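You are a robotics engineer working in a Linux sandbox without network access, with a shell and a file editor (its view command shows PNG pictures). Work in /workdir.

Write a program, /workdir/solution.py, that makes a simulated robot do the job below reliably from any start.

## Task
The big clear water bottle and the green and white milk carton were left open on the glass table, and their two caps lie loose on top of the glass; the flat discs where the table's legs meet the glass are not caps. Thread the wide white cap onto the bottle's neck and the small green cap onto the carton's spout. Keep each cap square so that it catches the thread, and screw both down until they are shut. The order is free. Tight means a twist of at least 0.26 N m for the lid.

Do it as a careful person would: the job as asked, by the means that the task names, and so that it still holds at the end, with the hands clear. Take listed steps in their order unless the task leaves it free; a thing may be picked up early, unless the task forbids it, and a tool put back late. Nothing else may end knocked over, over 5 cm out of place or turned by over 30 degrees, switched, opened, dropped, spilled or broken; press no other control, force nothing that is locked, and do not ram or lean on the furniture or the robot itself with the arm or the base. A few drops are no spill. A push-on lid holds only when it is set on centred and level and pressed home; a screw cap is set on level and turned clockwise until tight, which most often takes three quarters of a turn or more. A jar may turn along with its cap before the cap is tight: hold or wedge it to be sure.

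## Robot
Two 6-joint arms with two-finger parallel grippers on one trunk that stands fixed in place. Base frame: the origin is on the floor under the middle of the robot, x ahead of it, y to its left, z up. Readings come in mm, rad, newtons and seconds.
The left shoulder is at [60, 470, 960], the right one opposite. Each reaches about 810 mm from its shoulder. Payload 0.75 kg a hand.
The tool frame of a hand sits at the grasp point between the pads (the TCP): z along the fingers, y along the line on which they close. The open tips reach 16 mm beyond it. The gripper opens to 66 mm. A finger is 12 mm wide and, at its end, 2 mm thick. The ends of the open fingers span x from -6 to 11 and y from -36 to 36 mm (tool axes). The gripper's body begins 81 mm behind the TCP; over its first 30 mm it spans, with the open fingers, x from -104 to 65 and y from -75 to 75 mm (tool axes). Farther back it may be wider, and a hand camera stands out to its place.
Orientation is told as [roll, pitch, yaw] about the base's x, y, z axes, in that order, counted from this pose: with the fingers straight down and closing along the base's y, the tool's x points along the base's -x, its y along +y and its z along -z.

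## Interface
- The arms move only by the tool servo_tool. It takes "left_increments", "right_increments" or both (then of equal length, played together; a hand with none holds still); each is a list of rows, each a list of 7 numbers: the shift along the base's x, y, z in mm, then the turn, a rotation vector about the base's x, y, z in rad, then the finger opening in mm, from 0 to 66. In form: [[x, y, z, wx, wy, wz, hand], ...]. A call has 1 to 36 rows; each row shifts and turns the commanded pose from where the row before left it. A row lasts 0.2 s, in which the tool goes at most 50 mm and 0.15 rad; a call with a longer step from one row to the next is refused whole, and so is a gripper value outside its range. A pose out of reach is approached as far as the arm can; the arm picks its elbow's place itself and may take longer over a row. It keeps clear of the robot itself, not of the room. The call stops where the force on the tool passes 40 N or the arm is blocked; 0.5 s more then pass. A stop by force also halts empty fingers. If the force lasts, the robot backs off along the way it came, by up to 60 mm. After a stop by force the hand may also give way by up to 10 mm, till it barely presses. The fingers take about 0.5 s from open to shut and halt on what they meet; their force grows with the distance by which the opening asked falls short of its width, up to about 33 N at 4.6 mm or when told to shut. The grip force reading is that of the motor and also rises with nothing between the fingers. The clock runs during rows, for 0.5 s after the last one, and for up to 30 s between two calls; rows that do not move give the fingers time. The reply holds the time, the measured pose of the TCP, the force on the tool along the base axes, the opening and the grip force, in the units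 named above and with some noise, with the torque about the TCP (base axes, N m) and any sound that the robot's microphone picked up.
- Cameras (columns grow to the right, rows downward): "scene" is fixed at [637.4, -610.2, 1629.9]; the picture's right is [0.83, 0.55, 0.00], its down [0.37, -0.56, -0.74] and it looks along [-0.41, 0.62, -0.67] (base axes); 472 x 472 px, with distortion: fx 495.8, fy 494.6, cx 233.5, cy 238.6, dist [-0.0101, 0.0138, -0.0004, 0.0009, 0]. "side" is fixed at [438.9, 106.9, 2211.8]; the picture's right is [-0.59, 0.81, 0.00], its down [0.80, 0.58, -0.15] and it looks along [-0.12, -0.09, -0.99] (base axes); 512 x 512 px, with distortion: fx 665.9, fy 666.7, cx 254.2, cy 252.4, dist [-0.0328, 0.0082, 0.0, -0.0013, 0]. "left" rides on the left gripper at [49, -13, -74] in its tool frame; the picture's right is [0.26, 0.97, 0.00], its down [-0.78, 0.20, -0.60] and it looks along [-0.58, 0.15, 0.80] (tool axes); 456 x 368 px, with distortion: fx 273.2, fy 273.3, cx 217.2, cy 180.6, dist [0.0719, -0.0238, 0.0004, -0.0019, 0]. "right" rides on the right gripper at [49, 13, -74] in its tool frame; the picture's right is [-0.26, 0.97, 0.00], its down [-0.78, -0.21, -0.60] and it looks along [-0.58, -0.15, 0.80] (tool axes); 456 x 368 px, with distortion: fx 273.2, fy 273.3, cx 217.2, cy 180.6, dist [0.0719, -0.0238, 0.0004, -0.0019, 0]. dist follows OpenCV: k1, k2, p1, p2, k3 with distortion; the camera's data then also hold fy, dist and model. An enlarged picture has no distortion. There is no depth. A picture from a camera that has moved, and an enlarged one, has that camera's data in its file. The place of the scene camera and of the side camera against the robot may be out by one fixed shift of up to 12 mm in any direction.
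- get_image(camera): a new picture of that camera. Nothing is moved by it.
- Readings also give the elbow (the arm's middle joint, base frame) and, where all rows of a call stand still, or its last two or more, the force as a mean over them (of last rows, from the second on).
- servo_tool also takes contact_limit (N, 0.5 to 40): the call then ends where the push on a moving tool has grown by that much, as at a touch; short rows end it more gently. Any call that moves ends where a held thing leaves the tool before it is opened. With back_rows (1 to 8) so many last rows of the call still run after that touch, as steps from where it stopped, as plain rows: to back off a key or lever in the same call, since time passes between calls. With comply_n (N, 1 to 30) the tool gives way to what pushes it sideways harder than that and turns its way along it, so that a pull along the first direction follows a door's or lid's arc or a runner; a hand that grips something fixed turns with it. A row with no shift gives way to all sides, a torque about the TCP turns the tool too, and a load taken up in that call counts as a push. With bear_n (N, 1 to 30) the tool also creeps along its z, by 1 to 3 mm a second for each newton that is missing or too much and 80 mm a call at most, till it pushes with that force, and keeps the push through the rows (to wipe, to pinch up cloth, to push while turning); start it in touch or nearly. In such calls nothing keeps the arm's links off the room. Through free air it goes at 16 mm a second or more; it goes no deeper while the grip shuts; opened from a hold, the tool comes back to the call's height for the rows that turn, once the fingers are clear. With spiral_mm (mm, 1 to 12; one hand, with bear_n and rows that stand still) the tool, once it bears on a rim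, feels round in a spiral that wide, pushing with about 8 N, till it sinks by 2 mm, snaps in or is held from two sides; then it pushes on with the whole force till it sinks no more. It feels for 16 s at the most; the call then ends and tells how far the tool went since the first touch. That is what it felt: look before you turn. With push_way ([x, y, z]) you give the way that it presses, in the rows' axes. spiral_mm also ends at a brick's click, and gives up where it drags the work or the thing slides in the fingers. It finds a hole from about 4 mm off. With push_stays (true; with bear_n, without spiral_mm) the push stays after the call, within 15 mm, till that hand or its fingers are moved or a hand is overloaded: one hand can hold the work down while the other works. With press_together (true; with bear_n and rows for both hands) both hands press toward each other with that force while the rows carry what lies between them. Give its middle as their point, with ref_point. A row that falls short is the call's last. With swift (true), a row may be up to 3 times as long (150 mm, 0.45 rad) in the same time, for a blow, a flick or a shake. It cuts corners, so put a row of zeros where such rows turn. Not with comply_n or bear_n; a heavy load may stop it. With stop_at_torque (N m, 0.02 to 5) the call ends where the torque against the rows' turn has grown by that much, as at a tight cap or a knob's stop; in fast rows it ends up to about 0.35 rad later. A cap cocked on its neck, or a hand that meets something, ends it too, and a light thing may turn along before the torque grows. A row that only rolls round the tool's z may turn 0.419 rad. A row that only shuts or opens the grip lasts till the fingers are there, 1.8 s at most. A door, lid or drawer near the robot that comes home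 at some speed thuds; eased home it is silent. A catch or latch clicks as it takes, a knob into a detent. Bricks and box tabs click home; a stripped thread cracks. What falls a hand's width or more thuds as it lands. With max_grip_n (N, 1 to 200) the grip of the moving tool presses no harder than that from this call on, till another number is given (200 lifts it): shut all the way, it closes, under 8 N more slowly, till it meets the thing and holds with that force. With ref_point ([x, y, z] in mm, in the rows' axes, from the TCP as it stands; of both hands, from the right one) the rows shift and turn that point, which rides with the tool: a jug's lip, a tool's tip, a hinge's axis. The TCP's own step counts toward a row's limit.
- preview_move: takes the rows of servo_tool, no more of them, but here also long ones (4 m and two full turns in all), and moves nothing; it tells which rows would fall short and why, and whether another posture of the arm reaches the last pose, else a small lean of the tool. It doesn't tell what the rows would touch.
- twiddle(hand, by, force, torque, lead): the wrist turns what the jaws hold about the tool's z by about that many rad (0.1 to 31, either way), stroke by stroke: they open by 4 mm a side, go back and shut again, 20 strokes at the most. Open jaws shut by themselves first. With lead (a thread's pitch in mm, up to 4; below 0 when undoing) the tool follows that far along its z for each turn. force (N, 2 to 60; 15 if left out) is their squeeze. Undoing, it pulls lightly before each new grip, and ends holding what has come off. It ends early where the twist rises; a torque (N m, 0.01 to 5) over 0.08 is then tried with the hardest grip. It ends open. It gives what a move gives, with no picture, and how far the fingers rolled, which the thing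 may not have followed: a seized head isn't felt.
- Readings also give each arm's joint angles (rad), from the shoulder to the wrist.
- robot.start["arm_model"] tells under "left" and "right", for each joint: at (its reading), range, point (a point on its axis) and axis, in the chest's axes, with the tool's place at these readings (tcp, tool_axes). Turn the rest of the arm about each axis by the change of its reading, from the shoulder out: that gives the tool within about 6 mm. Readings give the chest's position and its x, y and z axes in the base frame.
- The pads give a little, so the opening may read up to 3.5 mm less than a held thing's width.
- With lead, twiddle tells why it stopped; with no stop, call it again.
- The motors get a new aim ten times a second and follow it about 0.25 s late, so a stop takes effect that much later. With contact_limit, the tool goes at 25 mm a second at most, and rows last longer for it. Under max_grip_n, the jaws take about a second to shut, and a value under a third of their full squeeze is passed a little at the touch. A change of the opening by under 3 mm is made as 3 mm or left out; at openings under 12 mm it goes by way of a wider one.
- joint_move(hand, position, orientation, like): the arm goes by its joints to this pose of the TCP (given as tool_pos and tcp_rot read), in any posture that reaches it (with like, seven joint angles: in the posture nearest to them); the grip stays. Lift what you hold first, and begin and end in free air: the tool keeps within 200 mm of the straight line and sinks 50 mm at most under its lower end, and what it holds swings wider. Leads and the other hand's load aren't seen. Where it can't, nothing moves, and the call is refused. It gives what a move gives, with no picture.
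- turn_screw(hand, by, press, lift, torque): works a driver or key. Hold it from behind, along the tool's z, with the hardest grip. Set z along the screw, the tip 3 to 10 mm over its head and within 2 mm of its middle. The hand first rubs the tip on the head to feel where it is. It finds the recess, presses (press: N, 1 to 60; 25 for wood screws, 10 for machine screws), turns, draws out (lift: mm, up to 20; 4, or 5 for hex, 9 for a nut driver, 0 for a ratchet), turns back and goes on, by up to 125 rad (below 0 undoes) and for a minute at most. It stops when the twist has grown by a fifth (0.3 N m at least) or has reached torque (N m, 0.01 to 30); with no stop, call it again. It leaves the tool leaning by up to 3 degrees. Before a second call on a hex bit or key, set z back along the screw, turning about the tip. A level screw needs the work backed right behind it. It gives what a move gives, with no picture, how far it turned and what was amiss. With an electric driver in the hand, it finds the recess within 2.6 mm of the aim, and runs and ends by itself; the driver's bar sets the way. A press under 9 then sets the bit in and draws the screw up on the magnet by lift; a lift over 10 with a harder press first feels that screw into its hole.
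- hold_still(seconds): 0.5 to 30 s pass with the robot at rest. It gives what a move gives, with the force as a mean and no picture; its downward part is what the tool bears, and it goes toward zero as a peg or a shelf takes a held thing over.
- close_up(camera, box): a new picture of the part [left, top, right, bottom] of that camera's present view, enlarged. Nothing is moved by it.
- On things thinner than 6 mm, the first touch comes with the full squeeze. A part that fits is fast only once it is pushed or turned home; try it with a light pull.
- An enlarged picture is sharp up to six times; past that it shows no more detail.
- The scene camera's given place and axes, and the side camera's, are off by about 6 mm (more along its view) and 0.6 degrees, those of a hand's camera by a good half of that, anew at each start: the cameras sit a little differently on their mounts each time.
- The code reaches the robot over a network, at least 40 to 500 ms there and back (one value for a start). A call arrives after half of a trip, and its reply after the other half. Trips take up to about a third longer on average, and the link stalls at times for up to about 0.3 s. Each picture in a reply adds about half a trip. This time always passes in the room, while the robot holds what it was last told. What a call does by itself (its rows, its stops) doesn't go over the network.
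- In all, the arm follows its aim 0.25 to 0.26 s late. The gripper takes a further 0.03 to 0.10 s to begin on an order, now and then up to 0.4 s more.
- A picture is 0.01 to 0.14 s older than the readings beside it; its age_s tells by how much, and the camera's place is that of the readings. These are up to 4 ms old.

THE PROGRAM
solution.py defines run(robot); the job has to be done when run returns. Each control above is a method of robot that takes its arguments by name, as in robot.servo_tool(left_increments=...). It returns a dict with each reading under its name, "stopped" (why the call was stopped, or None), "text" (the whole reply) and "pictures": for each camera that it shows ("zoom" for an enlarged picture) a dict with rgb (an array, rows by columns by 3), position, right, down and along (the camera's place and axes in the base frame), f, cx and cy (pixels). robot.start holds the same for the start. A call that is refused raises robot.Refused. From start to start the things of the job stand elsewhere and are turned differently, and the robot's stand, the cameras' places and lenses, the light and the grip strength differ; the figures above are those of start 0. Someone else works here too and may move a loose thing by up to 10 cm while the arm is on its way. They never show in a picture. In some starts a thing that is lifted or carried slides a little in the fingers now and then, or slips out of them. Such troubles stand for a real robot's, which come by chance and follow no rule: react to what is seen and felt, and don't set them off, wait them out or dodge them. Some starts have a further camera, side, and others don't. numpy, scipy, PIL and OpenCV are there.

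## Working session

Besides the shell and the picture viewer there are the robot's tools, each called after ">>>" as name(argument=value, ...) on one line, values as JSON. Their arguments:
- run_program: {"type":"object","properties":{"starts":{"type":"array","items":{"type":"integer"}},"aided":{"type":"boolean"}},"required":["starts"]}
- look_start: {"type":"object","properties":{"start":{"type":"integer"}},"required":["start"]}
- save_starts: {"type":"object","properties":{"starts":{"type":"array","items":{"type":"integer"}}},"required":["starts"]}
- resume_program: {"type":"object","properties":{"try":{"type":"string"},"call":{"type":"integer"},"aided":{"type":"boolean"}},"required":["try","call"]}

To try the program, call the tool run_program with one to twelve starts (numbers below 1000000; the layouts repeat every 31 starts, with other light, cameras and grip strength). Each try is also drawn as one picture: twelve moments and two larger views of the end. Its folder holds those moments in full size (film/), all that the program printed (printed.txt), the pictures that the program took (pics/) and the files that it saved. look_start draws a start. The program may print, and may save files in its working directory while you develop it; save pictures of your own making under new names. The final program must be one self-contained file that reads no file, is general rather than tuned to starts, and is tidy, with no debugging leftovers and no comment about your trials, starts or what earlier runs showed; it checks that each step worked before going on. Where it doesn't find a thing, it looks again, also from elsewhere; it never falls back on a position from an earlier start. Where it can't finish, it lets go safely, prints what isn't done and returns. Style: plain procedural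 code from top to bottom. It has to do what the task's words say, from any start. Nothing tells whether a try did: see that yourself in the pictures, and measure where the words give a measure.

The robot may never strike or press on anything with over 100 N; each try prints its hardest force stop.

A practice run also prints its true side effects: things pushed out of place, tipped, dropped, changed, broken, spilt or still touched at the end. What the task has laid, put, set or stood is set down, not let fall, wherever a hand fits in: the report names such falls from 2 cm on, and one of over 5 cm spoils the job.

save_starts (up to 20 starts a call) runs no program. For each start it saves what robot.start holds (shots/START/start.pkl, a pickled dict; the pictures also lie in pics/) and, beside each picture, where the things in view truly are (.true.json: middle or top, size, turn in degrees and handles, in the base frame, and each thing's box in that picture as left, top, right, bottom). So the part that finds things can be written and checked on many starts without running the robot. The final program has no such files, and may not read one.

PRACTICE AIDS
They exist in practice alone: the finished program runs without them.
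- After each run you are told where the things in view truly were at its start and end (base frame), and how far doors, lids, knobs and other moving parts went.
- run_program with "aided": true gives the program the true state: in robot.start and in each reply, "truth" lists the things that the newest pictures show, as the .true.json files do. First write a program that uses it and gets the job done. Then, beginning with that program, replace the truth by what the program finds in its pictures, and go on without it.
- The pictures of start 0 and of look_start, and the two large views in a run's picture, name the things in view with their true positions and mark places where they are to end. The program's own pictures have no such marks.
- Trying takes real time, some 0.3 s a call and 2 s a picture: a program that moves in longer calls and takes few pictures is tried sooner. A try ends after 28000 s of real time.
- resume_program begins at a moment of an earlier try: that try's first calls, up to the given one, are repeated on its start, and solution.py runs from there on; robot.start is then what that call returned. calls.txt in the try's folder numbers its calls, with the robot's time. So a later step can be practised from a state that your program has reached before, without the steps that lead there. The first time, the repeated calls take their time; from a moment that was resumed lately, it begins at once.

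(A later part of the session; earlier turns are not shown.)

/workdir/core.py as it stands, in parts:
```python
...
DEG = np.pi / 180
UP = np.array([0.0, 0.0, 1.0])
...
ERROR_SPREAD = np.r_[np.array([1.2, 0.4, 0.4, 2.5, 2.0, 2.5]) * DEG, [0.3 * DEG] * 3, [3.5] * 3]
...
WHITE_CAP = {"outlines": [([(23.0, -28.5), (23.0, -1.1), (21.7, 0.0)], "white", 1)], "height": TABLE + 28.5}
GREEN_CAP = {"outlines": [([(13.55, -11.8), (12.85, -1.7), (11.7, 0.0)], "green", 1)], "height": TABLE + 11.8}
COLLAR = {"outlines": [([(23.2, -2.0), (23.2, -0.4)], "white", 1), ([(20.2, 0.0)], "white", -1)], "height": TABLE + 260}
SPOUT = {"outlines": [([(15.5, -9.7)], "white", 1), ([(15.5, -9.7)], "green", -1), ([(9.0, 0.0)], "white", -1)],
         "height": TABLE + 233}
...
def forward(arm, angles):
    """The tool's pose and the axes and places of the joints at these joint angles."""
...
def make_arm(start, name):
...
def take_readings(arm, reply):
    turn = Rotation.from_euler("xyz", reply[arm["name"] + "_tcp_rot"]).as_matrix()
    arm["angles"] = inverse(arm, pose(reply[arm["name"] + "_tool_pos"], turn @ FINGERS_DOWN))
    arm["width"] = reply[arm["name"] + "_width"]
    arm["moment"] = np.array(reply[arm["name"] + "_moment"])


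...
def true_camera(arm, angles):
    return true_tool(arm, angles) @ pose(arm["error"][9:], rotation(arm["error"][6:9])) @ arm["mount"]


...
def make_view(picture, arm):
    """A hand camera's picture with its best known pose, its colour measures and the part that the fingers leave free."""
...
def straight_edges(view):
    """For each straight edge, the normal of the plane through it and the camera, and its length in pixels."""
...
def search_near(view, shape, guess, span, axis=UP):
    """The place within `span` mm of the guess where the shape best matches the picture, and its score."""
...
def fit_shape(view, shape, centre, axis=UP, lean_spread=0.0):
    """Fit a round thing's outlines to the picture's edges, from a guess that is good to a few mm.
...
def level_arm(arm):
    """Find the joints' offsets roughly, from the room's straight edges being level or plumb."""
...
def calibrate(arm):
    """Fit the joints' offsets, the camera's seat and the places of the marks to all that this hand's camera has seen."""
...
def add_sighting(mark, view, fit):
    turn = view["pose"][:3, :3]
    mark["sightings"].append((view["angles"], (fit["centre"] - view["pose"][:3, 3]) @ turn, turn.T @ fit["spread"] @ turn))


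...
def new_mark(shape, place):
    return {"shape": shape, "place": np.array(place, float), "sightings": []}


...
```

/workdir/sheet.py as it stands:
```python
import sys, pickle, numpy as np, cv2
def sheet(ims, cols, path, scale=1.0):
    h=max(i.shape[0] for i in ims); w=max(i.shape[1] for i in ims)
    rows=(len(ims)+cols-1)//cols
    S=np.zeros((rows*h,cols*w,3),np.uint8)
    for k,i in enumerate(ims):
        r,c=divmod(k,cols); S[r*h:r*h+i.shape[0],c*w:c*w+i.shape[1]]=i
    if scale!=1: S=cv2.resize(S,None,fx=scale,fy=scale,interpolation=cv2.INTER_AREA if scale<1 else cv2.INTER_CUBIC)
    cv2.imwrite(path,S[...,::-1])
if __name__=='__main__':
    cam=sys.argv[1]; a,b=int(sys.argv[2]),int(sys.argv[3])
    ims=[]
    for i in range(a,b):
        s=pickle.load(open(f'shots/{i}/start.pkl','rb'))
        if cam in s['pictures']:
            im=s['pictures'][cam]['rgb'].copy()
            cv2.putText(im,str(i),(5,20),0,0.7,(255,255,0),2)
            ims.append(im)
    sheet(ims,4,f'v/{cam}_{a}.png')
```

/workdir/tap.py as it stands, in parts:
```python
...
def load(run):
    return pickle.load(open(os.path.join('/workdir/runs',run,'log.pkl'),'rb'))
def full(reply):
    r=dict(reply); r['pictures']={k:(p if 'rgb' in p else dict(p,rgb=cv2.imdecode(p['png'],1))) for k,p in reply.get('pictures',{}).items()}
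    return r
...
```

```bash
cd /workdir; cat runs/016_start3/printed.txt | head -50
```

```text
shake [0. 0. 0. 0. 0. 0.] | [0.3 0.  0. ] [-2.3  1.9  0. ] | [ 1.7  1.1 -1.7 -3.   0.7  1.1] [0.665, 0.405, 0.0, 0.991, 0.014, 1.763, -0.009]
shake [0. 0. 0. 0. 0. 0.] | [ 0.5 -0.3 -0.2] [ 0.3 -2.8  3. ] | [-0.7  0.6 -0.3  2.  -2.3 -3.3] [0.665, 0.405, 0.0, 0.993, 0.014, 1.759, -0.007]
shake [0. 0. 0. 0. 0. 0.] | [-0.2  0.3 -2.8] [2.5 3.1 4. ] | [ 0.3 -0.2  9.8 -0.  -5.7 -3.7] [0.667, 0.405, 0.0, 1.002, 0.012, 1.752, -0.003]
shake [0. 0. 0. 0. 0. 0.] | [-0.1 -0.1 -0. ] [-0.8  0.6 -4. ] | [ 0.1 -0.   0.1 -0.9  0.   3.9] [0.667, 0.405, 0.0, 1.002, 0.012, 1.754, -0.005]
shake [0. 0. 0. 0. 0. 0.] | [0.2 0.2 0. ] [ 1.7 -2.7  1.9] | [-0.7 -0.8  1.2  3.  -1.5 -2.1] [0.667, 0.405, 0.0, 1.002, 0.01, 1.754, -0.003]
shake [0. 0. 0. 0. 0. 0.] | [-0.5 -0.2 -0.1] [0.3 3.6 2. ] | [-0.1  1.4 -1.8 -2.1  3.4 -2.5] [0.667, 0.405, 0.0, 1.002, 0.012, 1.754, -0.002]
pre [16.  0.  0.  0.  0.  0.] | [13.6  0.1  3. ] [-3.7 -4.7 -2. ] | [ 17.7  47.  -85.7   0.2  33.   19.4] [0.649, 0.454, 0.0, 0.911, 0.012, 1.791, -0.021]
small [0.4 0.  0.  0.  0.  0. ] | [ 0.8  0.4 -0.1] [ 0.  0. -3.] | [ 1.7  1.9 -2.7  0.1  0.9  4.7] [0.648, 0.454, 0.0, 0.911, 0.012, 1.791, -0.026]
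small [0.4 0.  0.  0.  0.  0. ] | [0.5 0.4 0.1] [-1.6  1.2  1. ] | [ 2.1  0.9 -1.8 -2.   1.   0.7] [0.644, 0.456, 0.0, 0.911, 0.014, 1.791, -0.026]
small [0.4 0.  0.  0.  0.  0. ] | [ 0.7 -0.5  0.2] [-1.2 -1.6  1. ] | [ 0.1  2.5 -4.7 -0.1  0.2 -0.9] [0.644, 0.457, 0.0, 0.906, 0.014, 1.791, -0.026]
small [0.4 0.  0.  0.  0.  0. ] | [ 1.   0.8 -0.2] [ 4.1  1.9 -2. ] | [ 1.7  5.3 -7.9  2.2  6.6  4.1] [0.644, 0.464, 0.0, 0.897, 0.012, 1.799, -0.03]
small [0.4 0.  0.  0.  0.  0. ] | [ 0.5  0.5 -0.1] [ 1.6 -1.2  3. ] | [ 0.6  0.3 -0.2  2.  -0.2 -1.9] [0.642, 0.464, 0.0, 0.895, 0.01, 1.799, -0.028]
small [0.4 0.  0.  0.  0.  0. ] | [ 0.  -0.2  0. ] [-1.6  1.2 -2. ] | [ 0.5  0.7 -1.1 -2.   0.5  2. ] [0.642, 0.464, 0.0, 0.895, 0.012, 1.799, -0.028]
small [0.4 0.  0.  0.  0.  0. ] | [ 0.6 -0.8  0.1] [-2.8 -0.3 -1. ] | [ 0.3  3.  -5.2 -2.1  0.3  0.8] [0.642, 0.468, 0.0, 0.888, 0.014, 1.799, -0.031]
small [0.4 0.  0.  0.  0.  0. ] | [ 0.8 -0.  -0.1] [-1.2 -1.6  5. ] | [ 1.   1.  -1.4 -0.1 -1.7 -4. ] [0.641, 0.468, 0.0, 0.888, 0.014, 1.798, -0.026]
small [0.4 0.  0.  0.  0.  0. ] | [-0.3  0.4 -0.3] [ 3.1  3.9 -5. ] | [ 0.2  2.3 -2.7  0.2  5.5  5.2] [0.641, 0.471, 0.0, 0.887, 0.014, 1.803, -0.033]
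small [0.4 0.  0.  0.  0.  0. ] | [ 0.5  0.1 -0.2] [-0.6 -0.8 -0. ] | [ 0.8  0.5 -0.1 -0.  -1.3  0.8] [0.641, 0.471, 0.0, 0.887, 0.014, 1.801, -0.033]
small [0.4 0.  0.  0.  0.  0. ] | [0.4 0.5 0. ] [-0. -0. -2.] | [ 1.3  0.1 -0.2  0.1  0.1  3.3] [0.639, 0.471, 0.0, 0.887, 0.014, 1.801, -0.037]
small [0.4 0.  0.  0.  0.  0. ] | [ 1.3 -0.6 -0.3] [-1.3 -1.6 -2. ] | [ 0.6  4.8 -6.8 -0.   0.1  2.6] [0.637, 0.476, 0.0, 0.88, 0.014, 1.801, -0.04]
j5 [-0.3  0.2  0.   1.2  1.6 -0. ] | [ 0.1  0.2 -0.1] [ 3.1 -2.5  3.9] | [-1.2 -0.5  1.1  4.  -0.8 -4.2] [0.639, 0.476, 0.0, 0.88, 0.01, 1.801, -0.037]
j5 [-0.3  0.2  0.   1.2  1.6 -0. ] | [-0.5  0.3  0.5] [ 1.3  8.  -0.9] | [ 1.4  4.8 -9.6 -3.8 11.9  1.4] [0.639, 0.478, 0.0, 0.874, 0.014, 1.81, -0.033]
j5 [-0.3  0.2  0.   1.2  1.6 -0. ] | [ 0.  -0.3 -2.1] [-0. -0.  2.] | [-0.5 -1.5  9.6 -0.  -8.2 -2.4] [0.639, 0.478, 0.0, 0.88, 0.014, 1.805, -0.033]
j5 [-0.3  0.2  0.   1.2  1.6 -0. ] | [-0.6  0.3  0.4] [ 2.5  3.1 -2. ] | [-0.3  1.1 -3.2  0.2  6.1  1.6] [0.639, 0.478, 0.0, 0.878, 0.014, 1.81, -0.035]
j5 [-0.3  0.2  0.   1.2  1.6 -0. ] | [-0.  -0.1  0.2] [-0.6 -0.8  6. ] | [-0.1 -0.6  0.2 -0.2 -0.7 -6.1] [0.639, 0.48, 0.0, 0.878, 0.014, 1.81, -0.03]
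j5 [-0.3  0.2  0.   1.2  1.6 -0. ] | [-0.2 -0.3 -0.1] [-1.6  1.2 -4. ] | [ 0.   0.1  0.2 -2.  -0.2  3.6] [0.639, 0.48, 0.0, 0.878, 0.014, 1.81, -0.033]
j5 [ 0.3 -0.2 -0.  -1.2 -1.6  0. ] | [ 0.   0.1 -0.1] [ 0.  0. -0.] | [ 0.2 -0.4  1.   0.  -0.6  0.2] [0.639, 0.48, 0.0, 0.878, 0.014, 1.81, -0.031]
j5 [ 0.3 -0.2 -0.  -1.2 -1.6  0. ] | [0.3 0.2 0. ] [ 3.9 -3.1 -0.1] | [-1.4  0.5 -0.8  5.1  0.2 -0.2] [0.641, 0.48, 0.0, 0.878, 0.01, 1.81, -0.031]
j5 [ 0.3 -0.2 -0.  -1.2 -1.6  0. ] | [-0.4 -0.7  0.2] [-2.3  1.9  0.1] | [-0.4  0.8 -2.  -3.1  1.3 -1.2] [0.641, 0.48, 0.0, 0.876, 0.012, 1.812, -0.031]
j5 [ 0.3 -0.2 -0.  -1.2 -1.6  0. ] | [ 0.2 -0.3  0. ] [-0.6 -0.8  4. ] | [-0.2  0.7 -1.1 -0.1 -0.6 -4.2] [0.641, 0.48, 0.0, 0.876, 0.014, 1.81, -0.028]
j5 [ 0.3 -0.2 -0.  -1.2 -1.6  0. ] | [ 0.4 -0.3 -0.7] [-2.5 -3.1 -5. ] | [ 0.  -2.2  6.   0.  -7.7  5.1] [0.641, 0.48, 0.0, 0.878, 0.014, 1.805, -0.031]
j5 [ 0.3 -0.2 -0.  -1.2 -1.6  0. ] | [-0.1 -0.3 -0.1] [-1.6  1.2  1. ] | [ 0.2  0.4 -0.4 -2.1 -0.  -1.3] [0.641, 0.48, 0.0, 0.878, 0.016, 1.805, -0.031]
j5 [-0.3  0.2  0.   1.2  1.6 -0. ] | [ 0.   0.7 -0. ] [ 2.8  0.3 -2. ] | [ 0.3 -0.1  0.2  2.2  1.9  2.8] [0.641, 0.48, 0.0, 0.878, 0.014, 1.806, -0.033]
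j5 [-0.3  0.2  0.   1.2  1.6 -0. ] | [0.1 0.1 0.1] [1.2 1.6 4. ] | [ 0.3  2.2 -3.9 -0.   3.7 -3.8] [0.641, 0.48, 0.0, 0.878, 0.014, 1.806, -0.031]
j5 [-0.3  0.2  0.   1.2  1.6 -0. ] | [0.  0.  0.1] [ 0.  0. -3.] | [-0.   0.2 -0.6  0.1  0.5  3. ] [0.641, 0.48, 0.0, 0.876, 0.012, 1.808, -0.033]
j5 [-0.3  0.2  0.   1.2  1.6 -0. ] | [0.3 0.5 0. ] [ 1.6 -1.2  3. ] | [ 0.4 -0.4  0.6  2.  -0.3 -2.1] [0.639, 0.482, 0.0, 0.876, 0.012, 1.808, -0.031]
j5 [-0.3  0.2  0.   1.2  1.6 -0. ] | [-0.4 -0.  -0.2] [-0.9  2.   0. ] | [ 0.3 -0.8  2.  -2.  -0.2 -0.2] [0.639, 0.482, 0.0, 0.878, 0.014, 1.81, -0.03]
j5 [-0.3  0.2  0.   1.2  1.6 -0. ] | [ 0.   0.1 -0.1] [ 2.2 -0.5 -2. ] | [-0.7  0.6 -0.6  2.1  1.   1.8] [0.639, 0.482, 0.0, 0.878, 0.012, 1.81, -0.031]
j4 [ 0.2  0.3 -0.   1.6 -1.2  0.4] | [ 0.2  0.4 -0.2] [ 2.2 -0.5  3.9] | [ 0.1  0.3  0.2  2.   0.4 -3.4] [0.641, 0.482, 0.0, 0.878, 0.009, 1.81, -0.028]
j4 [ 0.2  0.3 -0.   1.6 -1.2  0.4] | [-0.3  0.3  0. ] [ 2.   0.9 -4. ] | [-0.4 -0.1  0.2  1.2  1.9  3.9] [0.641, 0.482, 0.0, 0.878, 0.009, 1.812, -0.033]
j4 [ 0.2  0.3 -0.   1.6 -1.2  0.4] | [ 0.1  0.5 -0. ] [2.8 0.3 3.9] | [ 0.1  0.8 -1.3  2.   2.4 -3.4] [0.641, 0.482, 0.0, 0.878, 0.005, 1.813, -0.03]
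j4 [ 0.2  0.3 -0.   1.6 -1.2  0.4] | [0.6 0.2 0.1] [ 1.6 -1.2 -2.1] | [ 0.2  1.9 -3.5  2.1  1.5  2.7] [0.641, 0.482, 0.0, 0.876, 0.003, 1.813, -0.031]
j4 [ 0.2  0.3 -0.   1.6 -1.2  0.4] | [-0.7  0.1  0.9] [-0. -0. -0.] | [-0.7 -2.2  0.5 -0.   1.6 -0.7] [0.641, 0.482, 0.0, 0.873, 0.003, 1.819, -0.031]
j4 [ 0.2  0.3 -0.   1.6 -1.2  0.4] | [0.5 0.5 0.1] [ 2.3 -1.9  2.9] | [ 0.2  0.5 -1.2  3.   0.6 -2. ] [0.641, 0.482, 0.0, 0.873, 0.0, 1.819, -0.03]
j4 [-0.2 -0.3  0.  -1.6  1.2 -0.4] | [-0.3 -0.4 -0.1] [-2.3  1.9 -2.9] | [ 0.2 -0.   0.4 -3.  -0.3  2.4] [0.641, 0.482, 0.0, 0.873, 0.003, 1.819, -0.033]
j4 [-0.2 -0.3  0.  -1.6  1.2 -0.4] | [-0.1  0.   0. ] [0.6 0.8 0. ] | [-0.1  0.6 -1.   0.   1.4 -0.1] [0.641, 0.482, 0.0, 0.873, 0.003, 1.819, -0.031]
j4 [-0.2 -0.3  0.  -1.6  1.2 -0.4] | [ 0.2 -0.   0.1] [-0. -0. -0.] | [ 0.2  0.9 -1.9  0.   1.   0.2] [0.639, 0.483, 0.0, 0.871, 0.003, 1.819, -0.033]
j4 [-0.2 -0.3  0.  -1.6  1.2 -0.4] | [-0.4 -0.5  0.1] [-3.7  1.7 -1.9] | [ 0.3 -0.9  1.1 -4.1 -1.1  1.3] [0.639, 0.483, 0.0, 0.871, 0.007, 1.819, -0.033]
j4 [-0.2 -0.3  0.  -1.6  1.2 -0.4] | [-0.3 -0.3  0.3] [-0.9  2.   2.1] | [-0.   1.1 -2.8 -2.1  2.7 -2.6] [0.639, 0.483, 0.0, 0.871, 0.01, 1.82, -0.031]
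j4 [-0.2 -0.3  0.  -1.6  1.2 -0.4] | [-0.2 -0.3  0. ] [-0.8  0.6  0. ] | [-0.3  0.1 -0.2 -1.   0.1 -0.6] [0.639, 0.483, 0.0, 0.869, 0.012, 1.82, -0.031]
j4 [ 0.2  0.3 -0.   1.6 -1.2  0.4] | [ 0.1  0.2 -1.2] [ 0.  0. -4.] | [ 0.4 -1.5  6.6  0.2 -5.   4.5] [0.641, 0.483, 0.0, 0.874, 0.01, 1.817, -0.035]
```

```bash
cd /workdir; cat > sc1.py <<'E'
# fit the shapes in the 014 zooms, store local positions
import pickle,numpy as np,sys
from tap import *
import core
from core import *
from sheet import sheet
SH=dict(spout=SPOUT,gc=GREEN_CAP,ring=COLLAR,wc=WHITE_CAP)
out={}; ims=[]
for run in ['014_start3','014_start15','014_start13']:
    log=load(run); W,S=pickle.load(open(f'runs/{run}/ws.pkl','rb'))
    arms={h:make_arm(log[0][2],h) for h in('left','right')}
    tr={}
    for n,(m,k,r) in enumerate(log):
        for t in r.get('truth',[]):
            nm={'big water bottle':'ring','milk carton':'spout'}.get(t['name']) or (('wc' if max(t['size'])>38 else 'gc') if t['name']=='lid' else None)
            if nm: tr[nm]=t['centre']
    zooms={n:(h,name) for h,name,n in S}; Z=[]
    for n,(m,k,r) in enumerate(log):
        if 'left_tool_pos' in r:
            for a in arms.values(): take_readings(a,r)
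        if m=='get_image':
            a=arms[k['camera']]; v=make_view(full(r)['pictures'][k['camera']],a); a['views'].append({'angles':v['angles'],'edges':straight_edges(v)})
        if m=='close_up' and n in zooms: Z.append((n,)+zooms[n]+(full(r)['pictures']['zoom'],))
    for a in arms.values(): level_arm(a); calibrate(a)
    marks={}
    for n,h,name,p in Z:
        a=arms[h]; v=make_view(p,a); s=SH[name]
        g=marks[name]['place'] if name in marks else np.r_[tr[name][:2],s['height']]
        f=fit_shape(v,s,search_near(v,s,g,14)[0])
        print(run,n,name,f['centre'],'d%.0f m%.2f s%.2f'%(np.linalg.norm(f['centre']-v['pose'][:3,3]),f['match'],f['seen']),tr[name])
        if f['match']>0.45:
            if name not in marks: marks[name]=new_mark(s,f['centre']); a['marks'].append(marks[name]); marks[name]['name']=name
            add_sighting(marks[name],v,f); calibrate(a)
    for a in arms.values(): a['lens']=None; print(a['error'][:9]/DEG,a['error'][9:],[m['place'] for m in a['marks']])
    out[run]=(arms,tr)
pickle.dump(out,open('sc.pkl','wb'))
E
python sc1.py
```

```text
014_start3 11 spout [470.95 149.49 984.42] d120 m0.96 s1.00 [467.0, 146.0, 866.0]
014_start3 14 spout [468.82 151.14 989.11] d268 m0.99 s1.00 [467.0, 146.0, 866.0]
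014_start3 17 spout [459.96 143.95 980.96] d193 m0.70 s1.00 [467.0, 146.0, 866.0]
014_start3 20 spout [466.66 146.11 982.89] d118 m0.86 s1.00 [467.0, 146.0, 866.0]
014_start3 23 spout [465.62 145.78 982.21] d143 m0.74 s1.00 [467.0, 146.0, 866.0]
014_start3 26 spout [467.57 146.62 982.93] d122 m0.93 s1.00 [467.0, 146.0, 866.0]
014_start3 29 spout [465.99 148.04 988.09] d267 m0.87 s1.00 [467.0, 146.0, 866.0]
014_start3 70 gc [291.25  96.96 758.51] d347 m1.00 s1.00 [290.0, 100.0, 755.0]
014_start3 73 gc [287.21  97.82 761.03] d328 m0.92 s1.00 [290.0, 100.0, 755.0]
014_start3 78 gc [287.88  97.24 758.7 ] d221 m0.89 s1.00 [290.0, 100.0, 755.0]
014_start3 82 gc [288.11  96.76 758.07] d130 m0.91 s1.00 [290.0, 100.0, 755.0]
014_start3 88 gc [290.5   99.44 757.1 ] d127 m0.92 s1.00 [290.0, 100.0, 755.0]
014_start3 93 gc [294.67  97.27 756.34] d218 m0.87 s1.00 [290.0, 100.0, 755.0]
014_start3 98 gc [288.35  96.8  757.67] d133 m0.88 s1.00 [290.0, 100.0, 755.0]
014_start3 152 ring [ 433.36   -3.32 1007.08] d155 m0.82 s1.00 [430.0, 0.0, 894.0]
014_start3 155 ring [ 434.06   -2.61 1005.79] d289 m0.80 s1.00 [430.0, 0.0, 894.0]
014_start3 158 ring [ 439.43    5.03 1011.44] d211 m0.60 s1.00 [430.0, 0.0, 894.0]
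014_start3 161 ring [ 434.71    3.31 1010.38] d164 m0.67 s1.00 [430.0, 0.0, 894.0]
014_start3 164 ring [ 433.39    3.26 1009.62] d182 m0.83 s1.00 [430.0, 0.0, 894.0]
014_start3 167 ring [ 433.33    3.42 1010.48] d170 m0.68 s1.00 [430.0, 0.0, 894.0]
014_start3 170 ring [ 434.47    4.78 1008.74] d287 m0.76 s1.00 [430.0, 0.0, 894.0]
014_start3 211 wc [ 314.8  -127.08  775.27] d368 m0.84 s1.00 [310.0, -130.0, 764.0]
014_start3 214 wc [ 314.6  -127.11  778.67] d332 m0.90 s0.64 [310.0, -130.0, 764.0]
014_start3 220 wc [ 315.   -127.87  777.83] d228 m0.84 s1.00 [310.0, -130.0, 764.0]
014_start3 225 wc [ 314.3  -128.37  779.95] d148 m0.80 s1.00 [310.0, -130.0, 764.0]
014_start3 230 wc [ 315.81 -127.65  780.58] d141 m1.00 s1.00 [310.0, -130.0, 764.0]
014_start3 235 wc [ 315.19 -127.94  778.94] d149 m0.84 s1.00 [310.0, -130.0, 764.0]
014_start3 240 wc [ 315.29 -127.45  778.95] d230 m0.93 s1.00 [310.0, -130.0, 764.0]
[ 1.37  0.03  0.   -3.33  0.44  0.36 -0.03  0.23  0.01] [-4.31  3.14  2.4 ] [array([467.51, 146.51, 983.21]), array([289.3 ,  96.96, 758.51])]
[-0.07 -0.01 -0.43  0.93 -0.97  1.19 -0.24  0.05  0.02] [ 6.33  2.37 -0.49] [array([ 433.77,    4.1 , 1010.16]), array([ 315.11, -127.46,  779.07])]
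014_start15 11 spout [504.21 247.7  982.84] d120 m0.93 s1.00 [510.0, 250.0, 866.0]
014_start15 14 spout [502.69 247.82 988.28] d273 m0.97 s1.00 [510.0, 250.0, 866.0]
014_start15 17 spout [499.56 233.32 979.55] d198 m0.68 s1.00 [510.0, 250.0, 866.0]
014_start15 20 spout [505.39 243.11 983.02] d124 m0.83 s1.00 [510.0, 250.0, 866.0]
014_start15 23 spout [506.51 241.24 983.96] d140 m0.70 s1.00 [510.0, 250.0, 866.0]
014_start15 26 spout [504.59 241.61 983.54] d130 m0.95 s1.00 [510.0, 250.0, 866.0]
014_start15 29 spout [503.04 242.31 989.63] d269 m0.97 s1.00 [510.0, 250.0, 866.0]
014_start15 70 gc [285.57  92.63 753.62] d353 m0.94 s1.00 [290.0, 100.0, 755.0]
014_start15 73 gc [281.54  94.27 757.14] d338 m0.91 s1.00 [290.0, 100.0, 755.0]
014_start15 78 gc [282.25  93.79 755.32] d228 m0.90 s1.00 [290.0, 100.0, 755.0]
014_start15 83 gc [282.77  93.46 756.22] d139 m0.92 s1.00 [290.0, 100.0, 755.0]
014_start15 90 gc [286.21  95.65 755.44] d136 m0.92 s1.00 [290.0, 100.0, 755.0]
014_start15 95 gc [290.48  94.18 754.48] d222 m0.89 s1.00 [290.0, 100.0, 755.0]
014_start15 100 gc [283.39  92.99 755.64] d137 m0.89 s1.00 [290.0, 100.0, 755.0]
014_start15 155 ring [ 422.24    0.03 1005.85] d156 m0.75 s1.00 [430.0, 0.0, 894.0]
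014_start15 158 ring [ 422.49    0.41 1006.83] d286 m0.77 s1.00 [430.0, 0.0, 894.0]
014_start15 161 ring [ 420.02    4.98 1010.66] d210 m0.67 s1.00 [430.0, 0.0, 894.0]
014_start15 164 ring [ 420.47    1.85 1009.83] d165 m0.72 s1.00 [430.0, 0.0, 894.0]
014_start15 167 ring [ 419.56    1.48 1009.63] d175 m0.83 s1.00 [430.0, 0.0, 894.0]
014_start15 170 ring [ 420.13    1.26 1009.1 ] d173 m0.77 s1.00 [430.0, 0.0, 894.0]
014_start15 173 ring [ 420.37    2.3  1008.37] d280 m0.80 s1.00 [430.0, 0.0, 894.0]
014_start15 214 wc [ 301.46 -129.47  776.19] d367 m0.87 s1.00 [310.0, -130.0, 764.0]
014_start15 217 wc [ 301.11 -129.66  778.48] d335 m1.00 s0.40 [310.0, -130.0, 764.0]
014_start15 223 wc [ 301.35 -130.03  778.67] d228 m0.91 s1.00 [310.0, -130.0, 764.0]
014_start15 229 wc [ 301.13 -131.1   779.57] d146 m0.81 s1.00 [310.0, -130.0, 764.0]
014_start15 234 wc [ 302.37 -130.02  780.09] d147 m0.97 s1.00 [310.0, -130.0, 764.0]
014_start15 239 wc [ 300.97 -129.62  779.63] d153 m0.87 s1.00 [310.0, -130.0, 764.0]
014_start15 244 wc [ 301.29 -129.87  779.48] d230 m0.81 s1.00 [310.0, -130.0, 764.0]
[ 0.63 -0.42  0.11 -3.78  0.86 -2.83  0.04  0.06 -0.04] [0.31 6.61 1.26] [array([504.74, 241.62, 984.65]), array([283.94,  93.3 , 756.08])]
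[ 0.24  0.06 -0.21 -0.11  2.72  2.73 -0.06 -0.04  0.04] [ 2.19 -0.87 -3.02] [array([ 420.35,    1.93, 1009.43]), array([ 301.73, -129.84,  778.99])]
014_start13 11 spout [454.88 214.95 988.43] d115 m0.93 s1.00 [442.0, 211.0, 866.0]
014_start13 14 spout [454.22 215.19 991.98] d268 m0.99 s1.00 [442.0, 211.0, 866.0]
014_start13 17 spout [450.24 215.67 986.79] d197 m0.71 s1.00 [442.0, 211.0, 866.0]
014_start13 20 spout [452.14 216.7  985.21] d119 m0.80 s1.00 [442.0, 211.0, 866.0]
014_start13 23 spout [451.88 216.   985.39] d139 m0.76 s1.00 [442.0, 211.0, 866.0]
014_start13 26 spout [452.12 215.88 984.95] d121 m0.94 s1.00 [442.0, 211.0, 866.0]
014_start13 29 spout [450.78 217.3  990.94] d267 m0.96 s1.00 [442.0, 211.0, 866.0]
014_start13 70 gc [303.23  53.96 757.59] d346 m0.98 s1.00 [290.0, 50.0, 755.0]
014_start13 73 gc [298.45  54.06 759.97] d328 m0.97 s1.00 [290.0, 50.0, 755.0]
014_start13 77 gc [299.04  53.73 758.87] d219 m0.93 s1.00 [290.0, 50.0, 755.0]
014_start13 82 gc [299.23  53.74 758.36] d128 m0.94 s1.00 [290.0, 50.0, 755.0]
014_start13 88 gc [302.25  56.45 757.88] d131 m0.90 s1.00 [290.0, 50.0, 755.0]
014_start13 93 gc [307.84  54.13 757.09] d227 m0.87 s1.00 [290.0, 50.0, 755.0]
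014_start13 98 gc [300.06  53.19 757.67] d129 m0.92 s1.00 [290.0, 50.0, 755.0]
014_start13 152 ring [ 425.88  -48.3  1008.29] d152 m0.86 s1.00 [430.0, -50.0, 894.0]
014_start13 155 ring [ 426.33  -47.86 1007.31] d284 m0.83 s1.00 [430.0, -50.0, 894.0]
014_start13 158 ring [ 427.38  -47.16 1008.98] d194 m0.83 s1.00 [430.0, -50.0, 894.0]
014_start13 161 ring [ 427.87  -47.17 1010.31] d157 m0.76 s1.00 [430.0, -50.0, 894.0]
014_start13 164 ring [ 427.25  -46.6  1009.99] d167 m0.80 s1.00 [430.0, -50.0, 894.0]
014_start13 167 ring [ 427.63  -47.61 1009.67] d155 m0.81 s1.00 [430.0, -50.0, 894.0]
014_start13 170 ring [ 428.5   -46.76 1007.76] d278 m0.79 s0.81 [430.0, -50.0, 894.0]
014_start13 211 wc [ 308.82 -178.12  774.14] d361 m0.98 s0.64 [310.0, -180.0, 764.0]
014_start13 214 wc [ 308.24 -177.29  779.26] d333 m0.79 s0.76 [310.0, -180.0, 764.0]
014_start13 220 wc [ 308.38 -178.2   776.98] d219 m0.95 s0.87 [310.0, -180.0, 764.0]
014_start13 225 wc [ 308.03 -178.06  779.21] d131 m0.80 s0.79 [310.0, -180.0, 764.0]
014_start13 230 wc [ 309.02 -178.05  780.45] d140 m0.92 s1.00 [310.0, -180.0, 764.0]
014_start13 235 wc [ 307.97 -179.59  779.93] d131 m0.86 s0.80 [310.0, -180.0, 764.0]
014_start13 240 wc [ 308.14 -178.9   780.02] d212 m0.96 s0.78 [310.0, -180.0, 764.0]
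[-0.27 -0.24 -0.02  1.84 -3.04 -2.07  0.45  0.18 -0.03] [-1.51 -1.54  3.75] [array([452.07, 215.94, 985.16]), array([300.46,  53.77, 758.41])]
[-0.03  0.03 -0.16  0.63  0.26 -3.59 -0.38 -0.04 -0.05] [ 0.72  1.91 -0.66] [array([ 428.06,  -47.62, 1010.  ]), array([ 308.52, -178.1 ,  779.05])]
```

```bash
cd /workdir; cat > sc2.py <<'E'
import pickle,numpy as np,sys
from tap import *
from core import *
from scipy.optimize import least_squares
D=pickle.load(open('sc.pkl','rb')); names=['spout','gc','ring','wc']
A=[(run,a) for run,(arms,tr) in D.items() for a in arms.values()]
def fit(free_scale,sag,heights):
    x0=[np.zeros(4),np.zeros(3)]
    for _,a in A: x0.append(a['error'].copy()); x0+= [m['place'].copy() for m in a['marks']]
    x0=np.concatenate(x0)
    def res(x,show=False):
        sc=dict(zip(names,x[:4])); k=x[4:7]; i=7; out=[x[:4]/(0.1 if free_scale else 1e-6),k/(0.03 if sag else 1e-7)]
        for run,a in A:
            a['error']=x[i:i+12]; i+=12; out.append(a['error']/ERROR_SPREAD)
            def cam(q):
                T,ax,pl=forward(a,q); dq=np.zeros(6)
                for n,j in enumerate((1,2,4)): dq[j]=k[n]*(ax[j]@np.cross(T[:3,3]-0.5*a['links'][4]*T[:3,2]-pl[j],-UP))/500
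                return true_camera(a,q+dq)
            for v in a['views']:
                if 'sel' not in v:
                    N,L=v['edges']; n=N@true_camera(a,v['angles'])[:3,:3].T; e,w=np.nonzero(np.abs(n)<0.6*DEG); v['sel']=(N[e],w,L[e]/100)
                N,w,L=v['sel']; n=N@cam(v['angles'])[:3,:3].T; out.append(n[np.arange(len(w)),w]*np.sqrt(L/(1+L.sum()/3))/(0.3*DEG))
            for m in a['marks']:
                P=x[i:i+3]; i+=3
                if heights: out.append([(P[2]-dict(spout=982.8,gc=761.5,ring=1010,wc=778.5)[m['name']])/heights])
                for q,loc,S in m['sightings']:
                    C=cam(q); miss=loc*(1+sc[m['name']])-(P-C[:3,3])@C[:3,:3]
                    W=np.linalg.cholesky(np.linalg.inv(S+(0.09+(0.003*np.linalg.norm(loc))**2)*np.eye(3))); out.append(W.T@miss)
                    if show: r=loc/np.linalg.norm(loc); print('  ',m['name'],'d%.0f'%np.linalg.norm(loc),'depth %.1f'%(miss@r),(miss-r*(miss@r)))
                if show: print(run,m['name'],P,'err',a['error'][:9]/DEG,a['error'][9:])
        return np.concatenate(out)
    r=least_squares(res,x0,loss='soft_l1',f_scale=2,x_scale='jac',max_nfev=12)
    print(free_scale,sag,heights,'cost',r.cost,'scale%',r.x[:4]*100,'sag mrad',r.x[4:7]*1000); return r,res
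fit(0,0,3); fit(1,0,3); r,res=fit(1,1,3); res(r.x,True)
E
time python sc2.py
```

```text
0 0 3 cost 287.07422275727987 scale% [ 0. -0. -0. -0.] sag mrad [-0. -0. -0.]
1 0 3 cost 147.28483168245702 scale% [ 4.33 -0.14 -1.94 -1.32] sag mrad [-0.  0. -0.]
1 1 3 cost 147.20551979542074 scale% [ 4.31 -0.14 -1.94 -1.33] sag mrad [-0.32  0.08 -3.63]
   spout d120 depth -0.2 [-0.09 -0.07 -0.01]
   spout d268 depth 0.3 [-0.28  0.17  0.07]
   spout d193 depth 0.7 [-0.19  0.22  0.08]
   spout d118 depth -0.4 [0.07 0.13 0.04]
   spout d143 depth 0.8 [ 0.08 -0.26 -0.09]
   spout d122 depth -0.2 [ 0.12 -0.04 -0.01]
   spout d267 depth 0.2 [0.01 0.08 0.04]
014_start3 spout [468.55 145.97 981.33] err [ 1.41  0.27 -0.08 -3.33  0.34  0.4  -0.05  0.17  0.01] [-2.96  2.8  -2.42]
   gc d347 depth -1.8 [0.28 0.16 0.1 ]
   gc d328 depth -3.4 [-0.02  0.17  0.1 ]
   gc d221 depth -1.3 [0.03 0.12 0.05]
   gc d130 depth -0.2 [ 0.2  -0.04 -0.02]
   gc d127 depth 0.6 [ 0.08 -0.01 -0.  ]
   gc d218 depth 2.2 [-0.17 -0.49 -0.24]
   gc d133 depth -0.1 [-0.26  0.02  0.01]
014_start3 gc [290.42  96.99 761.28] err [ 1.41  0.27 -0.08 -3.33  0.34  0.4  -0.05  0.17  0.01] [-2.96  2.8  -2.42]
   ring d155 depth 0.3 [-0.14  0.18  0.07]
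   ring d289 depth 0.3 [0.15 0.2  0.09]
   ring d211 depth 0.7 [0.15 0.17 0.05]
   ring d164 depth 0.1 [-0.11 -0.06 -0.03]
   ring d182 depth -0.1 [-0.06 -0.13 -0.03]
   ring d170 depth -0.6 [0.15 0.09 0.02]
   ring d287 depth -0.6 [0.25 0.37 0.17]
014_start3 ring [ 432.99    3.52 1010.84] err [-0.05 -0.12 -0.25  0.94 -1.03  1.21 -0.27  0.11  0.02] [5.32 2.04 2.16]
   wc d368 depth 1.0 [ 0.55 -0.01 -0.01]
   wc d332 depth -1.3 [-0.34  0.07  0.06]
   wc d228 depth 0.9 [-0.09 -0.1  -0.03]
   wc d148 depth -0.2 [ 0.04 -0.02 -0.  ]
   wc d141 depth -0.7 [-0.11 -0.02 -0.02]
   wc d149 depth 0.3 [-0.01 -0.21 -0.04]
   wc d230 depth -0.3 [-0.03  0.06  0.02]
014_start3 wc [ 314.55 -127.87  778.74] err [-0.05 -0.12 -0.25  0.94 -1.03  1.21 -0.27  0.11  0.02] [5.32 2.04 2.16]
   spout d120 depth 0.0 [-0.13 -0.07 -0.02]
   spout d273 depth 0.1 [ 0.04 -0.14 -0.07]
   spout d198 depth -0.0 [-0.19 -0.1  -0.05]
   spout d124 depth -0.1 [ 0.09 -0.11 -0.02]
   spout d140 depth 0.3 [0.3  0.42 0.13]
   spout d130 depth -0.2 [-0.07 -0.28 -0.08]
   spout d269 depth -0.4 [-0.19 -0.06 -0.03]
014_start15 spout [505.51 240.89 983.03] err [ 0.54 -0.23  0.07 -3.66  0.71 -2.94  0.   -0.02 -0.04] [ 1.91  6.31 -3.68]
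   gc d353 depth 0.3 [-0.04 -0.22 -0.12]
   gc d338 depth -1.4 [-0.02  0.15  0.08]
   gc d228 depth 0.2 [-0.02  0.14  0.06]
   gc d139 depth -0.2 [0.02 0.13 0.03]
   gc d136 depth 0.3 [-0.22 -0.05 -0.02]
   gc d222 depth 2.3 [ 0.33 -0.03 -0.01]
   gc d137 depth -0.2 [-0.01  0.17  0.04]
014_start15 gc [285.08  93.01 759.36] err [ 0.54 -0.23  0.07 -3.66  0.71 -2.94  0.   -0.02 -0.04] [ 1.91  6.31 -3.68]
   ring d156 depth 0.6 [0.02 0.16 0.06]
   ring d286 depth -0.0 [ 0.   -0.13 -0.06]
   ring d210 depth -0.0 [0.13 0.09 0.03]
   ring d165 depth -0.0 [-0.17  0.02  0.  ]
   ring d175 depth -0.6 [0.03 0.07 0.02]
   ring d173 depth 0.2 [-0.23 -0.1  -0.02]
   ring d280 depth -0.5 [0.36 0.26 0.12]
014_start15 ring [ 420.04    1.04 1010.28] err [ 0.22 -0.1   0.01 -0.09  2.64  2.72 -0.08  0.02  0.03] [ 1.21 -1.12 -0.22]
   wc d367 depth 0.6 [0.48 0.53 0.26]
   wc d335 depth -1.0 [-0.25 -0.25 -0.17]
   wc d228 depth 0.5 [0.08 0.18 0.07]
   wc d146 depth -0.0 [-0.5  -0.28  0.  ]
   wc d147 depth -0.2 [-0.1  -0.31 -0.07]
   wc d153 depth 0.1 [ 0.36  0.11 -0.01]
   wc d230 depth -0.7 [0.54 0.22 0.06]
014_start15 wc [ 301.52 -130.6   778.58] err [ 0.22 -0.1   0.01 -0.09  2.64  2.72 -0.08  0.02  0.03] [ 1.21 -1.12 -0.22]
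   spout d115 depth -0.1 [-0.13 -0.13 -0.03]
   spout d268 depth -0.1 [ 0.14 -0.16 -0.08]
   spout d197 depth 0.3 [-0.09 -0.04 -0.01]
   spout d119 depth -0.3 [ 0.06 -0.07 -0.02]
   spout d139 depth -0.0 [0.11 0.17 0.04]
   spout d121 depth 0.0 [-0.22 -0.17 -0.03]
   spout d267 depth 0.1 [ 0.16 -0.41 -0.21]
014_start13 spout [453.12 215.54 983.63] err [-0.28 -0.04 -0.04  1.89 -3.21 -2.1   0.43  0.11 -0.03] [ 0.1  -2.07 -1.16]
   gc d346 depth -0.2 [ 0.39 -0.22 -0.13]
   gc d328 depth -1.5 [0.34 0.31 0.15]
   gc d219 depth -0.8 [0.12 0.28 0.12]
   gc d128 depth -0.0 [-0.14  0.18  0.06]
   gc d131 depth 0.4 [0.09 0.16 0.05]
   gc d227 depth 2.8 [-0.2   0.25  0.1 ]
   gc d129 depth 0.2 [ 0.14 -0.08 -0.03]
014_start13 gc [301.82  53.86 761.51] err [-0.28 -0.04 -0.04  1.89 -3.21 -2.1   0.43  0.11 -0.03] [ 0.1  -2.07 -1.16]
   ring d152 depth 0.3 [-0.03  0.03  0.01]
   ring d284 depth -0.3 [-0.06  0.2   0.08]
   ring d194 depth 0.1 [ 0.04 -0.02 -0.01]
   ring d157 depth -0.2 [-0.11 -0.07 -0.02]
   ring d167 depth -0.1 [0.01 0.14 0.05]
   ring d155 depth 0.0 [ 0.   -0.11 -0.04]
   ring d278 depth 0.1 [0.08 0.08 0.05]
014_start13 ring [ 427.88  -48.   1010.68] err [-0.04 -0.06 -0.03  0.63  0.23 -3.6  -0.39 -0.01 -0.04] [-0.17  1.66  2.05]
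   wc d361 depth 2.3 [-0.32  0.2   0.13]
   wc d333 depth -1.7 [-0.24 -0.03 -0.03]
   wc d219 depth 1.8 [-0.25 -0.03 -0.01]
   wc d131 depth 1.0 [0.09 0.13 0.04]
   wc d140 depth -0.5 [-0.22 -0.01  0.  ]
   wc d131 depth -0.9 [ 0.21 -0.13 -0.05]
   wc d212 depth -1.6 [0.34 0.06 0.02]
014_start13 wc [ 308.38 -178.38  778.66] err [-0.04 -0.06 -0.03  0.63  0.23 -3.6  -0.39 -0.01 -0.04] [-0.17  1.66  2.05]
real	1m30.316s
user	1m34.112s
sys	0m0.049s
```

```bash
cd /workdir; cat > wk3.py <<'E'
import pickle,numpy as np,sys
from tap import *
from core import *
np.set_printoptions(precision=2,suppress=True,linewidth=200)
for run in ['014_start3','014_start15','014_start13']:
    W,S=pickle.load(open(f'runs/{run}/ws.pkl','rb')); log=load(run)
    arms={h:make_arm(log[0][2],h) for h in('left','right')}
    starts=[n for n,(m,k,r) in enumerate(log) if m=='joint_move']
    for tag,n0 in zip(['spout','table','bottle'],starts):
        h=log[n0][1]['hand']; w=[x for x in W if x[0]==tag]; X=[];Y=[]
        for i,x in enumerate(w):
            r=log[n0+i][2]; T,ax,pl=forward(arms[h],x[2]); F=np.array(r[h+'_force']); M=np.array(r[h+'_moment'])
            tau=(np.cross(ax,T[:3,3]-pl)/1000)@F+ax@M; X.append((x[1]-x[2])*1000); Y.append(tau)
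        X=np.array(X);Y=np.array(Y)
        out=[]
        for j in range(6):
            b=np.polyfit(Y[:,j],X[:,j],1); out.append('%6.1f %6.1f s%.1f [%5.2f %5.2f]'%(b[0],b[1],(X[:,j]-np.polyval(b,Y[:,j])).std(),Y[:,j].min(),Y[:,j].max()))
        print(tag[:3],' |'.join(out))
E
python wk3.py
```

```text
spo   -2.1    0.3 s1.7 [-0.43  0.84] |  -1.3  -19.0 s13.1 [-3.55  4.09] |  -0.6   -5.0 s6.4 [-5.76  7.30] |   2.5   -1.2 s2.9 [-0.25  0.30] |  -0.1   -1.2 s4.7 [-4.66  4.89] | -24.1   -0.2 s2.9 [-0.07  0.05]
tab   -3.2   -0.0 s1.8 [-0.80  1.11] |  -5.4  -17.4 s15.0 [-3.06  4.36] |  -1.5   -5.0 s2.6 [-5.28  5.52] | -10.1   -0.7 s2.2 [-0.29  0.26] |  -0.1    1.3 s3.2 [-3.92  3.23] | -12.3    0.3 s2.9 [-0.08  0.11]
bot   -1.4    0.3 s3.2 [-1.68  1.10] |  -2.8  -26.3 s15.0 [-4.25  5.30] |  -0.6   -9.3 s6.0 [-7.04  7.58] |  -0.9    1.4 s2.9 [-0.60  0.47] |  -0.2   -1.1 s4.1 [-5.54  5.11] | -22.7    1.8 s3.0 [-0.12  0.12]
spo   -3.4   -0.0 s2.2 [-0.69  0.72] |  -3.8  -20.4 s13.5 [-2.44  3.20] |  -0.8   -7.1 s4.3 [-5.79  5.40] |  -4.0    0.0 s3.3 [-0.28  0.32] |   0.6   -0.2 s3.2 [-4.50  3.74] |  -0.5    0.6 s2.7 [-0.07  0.07]
tab   -3.9   -0.3 s1.6 [-0.79  0.65] |  -6.9  -18.3 s13.3 [-2.64  3.52] |  -1.4   -4.7 s4.7 [-4.99  4.35] |  -7.0   -0.2 s2.7 [-0.38  0.31] |   0.3    0.4 s4.5 [-3.41  2.72] | -12.0   -0.5 s3.0 [-0.11  0.10]
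bot   -0.4    0.7 s2.3 [-2.05  1.92] |  -2.4  -25.0 s14.8 [-2.97  5.11] |  -0.6   -7.7 s5.2 [-6.14  6.70] |  -3.0    2.3 s3.1 [-0.46  0.32] |  -0.3   -2.0 s4.5 [-4.82  4.82] | -22.8   -0.1 s2.9 [-0.11  0.10]
spo   -3.2    0.7 s1.7 [-0.74  0.64] |  -3.2  -18.0 s11.6 [-2.66  2.93] |  -0.6   -6.3 s3.6 [-5.20  5.32] |  -7.6   -0.4 s2.0 [-0.30  0.34] |  -0.2   -0.4 s3.5 [-3.48  3.28] | -17.1   -0.6 s2.4 [-0.09  0.07]
tab   -2.3    0.0 s2.3 [-0.61  0.96] |  -6.8  -21.0 s14.0 [-2.27  3.57] |  -1.2   -4.2 s4.0 [-5.33  5.37] |  -7.9    0.4 s2.8 [-0.38  0.38] |  -0.5   -0.5 s3.9 [-3.87  3.34] |  17.8   -0.6 s3.5 [-0.08  0.10]
bot   -1.0   -1.0 s1.8 [-1.56  1.34] |  -4.3  -23.7 s11.8 [-3.16  4.09] |  -0.9   -5.8 s3.8 [-5.22  5.88] |  -4.3    3.6 s3.1 [-0.44  0.39] |  -0.3   -2.9 s3.7 [-4.11  3.82] | -17.8   -1.6 s2.8 [-0.08  0.09]
```

```bash
cd /workdir; cat > wk3.py <<'E'
import pickle,numpy as np,sys
from tap import *
from core import *
np.set_printoptions(precision=2,suppress=True,linewidth=200)
for run in ['014_start3','014_start15','014_start13']:
    W,S=pickle.load(open(f'runs/{run}/ws.pkl','rb')); log=load(run)
    arms={h:make_arm(log[0][2],h) for h in('left','right')}
    starts=[n for n,(m,k,r) in enumerate(log) if m=='joint_move']
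    for tag,n0 in zip(['spout','table','bottle'],starts):
        h=log[n0][1]['hand']; w=[x for x in W if x[0]==tag]; X=[];Y=[];Z=[]
        for i,x in enumerate(w):
            r=log[n0+i][2]; T,ax,pl=forward(arms[h],x[2]); F=np.array(r[h+'_force']); M=np.array(r[h+'_moment'])
            tau=(np.cross(ax,pl[4]-pl)/1000)@F; X.append((x[1]-x[2])*1000); Y.append(np.r_[tau[:3],ax[3:]@M]); Z.append(np.r_[F,M,1])
        X=np.array(X);Y=np.array(Y);Z=np.array(Z)
        out=[]
        for j in range(6):
            b=np.polyfit(Y[:,j],X[:,j],1); g=np.linalg.lstsq(Z,X[:,j],rcond=None)[0]
            out.append('%6.1f %5.1f s%.1f g%.1f [%5.2f %5.2f]'%(b[0],b[1],(X[:,j]-np.polyval(b,Y[:,j])).std(),(X[:,j]-Z@g).std(),Y[:,j].min(),Y[:,j].max()))
        print(tag[:3],' |'.join(out))
E
python wk3.py
```

```text
spo   -2.3   0.3 s1.7 g1.7 [-0.41  0.85] |  -6.4 -19.4 s4.9 g4.5 [-2.97  4.21] |  -1.8  -5.1 s6.3 g5.8 [-2.30  2.57] |  -9.3  -1.1 s2.8 g2.7 [-0.13  0.14] |  -4.0  -1.2 s4.5 g3.9 [-0.46  0.48] | -24.1  -0.2 s2.9 g2.5 [-0.07  0.05]
tab   -3.5  -0.0 s1.7 g1.6 [-0.73  0.93] |  -6.7 -17.4 s3.3 g2.5 [-2.68  4.45] |  -3.0  -4.5 s3.2 g2.3 [-2.28  2.87] |  -8.8  -0.7 s2.5 g2.1 [-0.13  0.13] |  -5.4   0.9 s2.7 g2.4 [-0.47  0.47] | -12.3   0.3 s2.9 g2.6 [-0.08  0.11]
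bot   -8.0   0.7 s2.5 g1.8 [-0.53  0.66] |  -6.8 -19.6 s3.6 g3.4 [-2.92  4.47] |  -1.3  -8.8 s6.2 g4.9 [-2.46  2.90] |  -9.3   1.0 s2.7 g2.6 [-0.19  0.15] |   1.8  -1.1 s4.1 g3.4 [-0.35  0.40] | -22.7   1.8 s3.0 g2.8 [-0.12  0.12]
spo   -3.1   0.0 s2.3 g2.1 [-0.82  0.64] |  -6.9 -17.7 s3.3 g3.4 [-2.43  4.68] |  -1.3  -6.9 s4.6 g3.1 [-1.82  2.26] | -14.2   0.3 s3.1 g2.4 [-0.12  0.12] |  -0.9  -0.3 s3.4 g2.9 [-0.44  0.45] |  -0.5   0.6 s2.7 g2.5 [-0.07  0.07]
tab   -3.9  -0.3 s1.6 g1.5 [-0.72  0.71] |  -6.8 -17.5 s3.6 g3.1 [-2.47  4.19] |  -3.4  -4.2 s4.5 g3.7 [-1.95  2.26] | -15.8   0.2 s2.7 g2.4 [-0.15  0.15] |  -7.6   0.2 s3.8 g3.3 [-0.43  0.44] | -12.0  -0.5 s3.0 g2.7 [-0.11  0.10]
bot   -1.9   0.7 s2.2 g1.9 [-0.76  0.67] |  -6.6 -19.0 s4.1 g3.1 [-2.26  4.69] |  -1.5  -7.1 s5.2 g4.9 [-1.87  2.60] |  -8.7   2.4 s3.1 g2.7 [-0.14  0.13] |  -2.8  -2.0 s4.5 g3.8 [-0.38  0.37] | -22.8  -0.1 s2.9 g2.5 [-0.11  0.10]
spo   -3.5   0.7 s1.6 g1.5 [-0.69  0.72] |  -6.7 -17.2 s2.4 g2.0 [-2.59  3.28] |  -1.5  -6.2 s3.5 g3.1 [-2.09  2.34] | -13.3  -0.7 s1.9 g1.6 [-0.15  0.14] |  -1.6  -0.3 s3.5 g3.0 [-0.42  0.42] | -17.1  -0.6 s2.4 g2.2 [-0.09  0.07]
tab   -2.4   0.0 s2.3 g2.1 [-0.69  0.93] |  -6.5 -19.0 s3.1 g3.1 [-2.99  4.30] |  -3.4  -3.9 s3.7 g2.7 [-1.79  2.31] | -18.0   0.4 s2.8 g2.5 [-0.13  0.13] |  -6.2  -0.3 s3.6 g3.1 [-0.43  0.41] |  17.8  -0.6 s3.5 g3.3 [-0.08  0.10]
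bot   -3.0  -0.9 s1.6 g1.5 [-0.76  0.76] |  -6.9 -19.0 s3.0 g2.7 [-2.79  4.13] |  -1.9  -5.2 s3.8 g2.9 [-1.97  2.42] | -10.4   3.6 s3.1 g2.9 [-0.15  0.11] |  -2.4  -2.7 s3.7 g3.2 [-0.41  0.45] | -17.8  -1.6 s2.8 g2.5 [-0.08  0.09]
```

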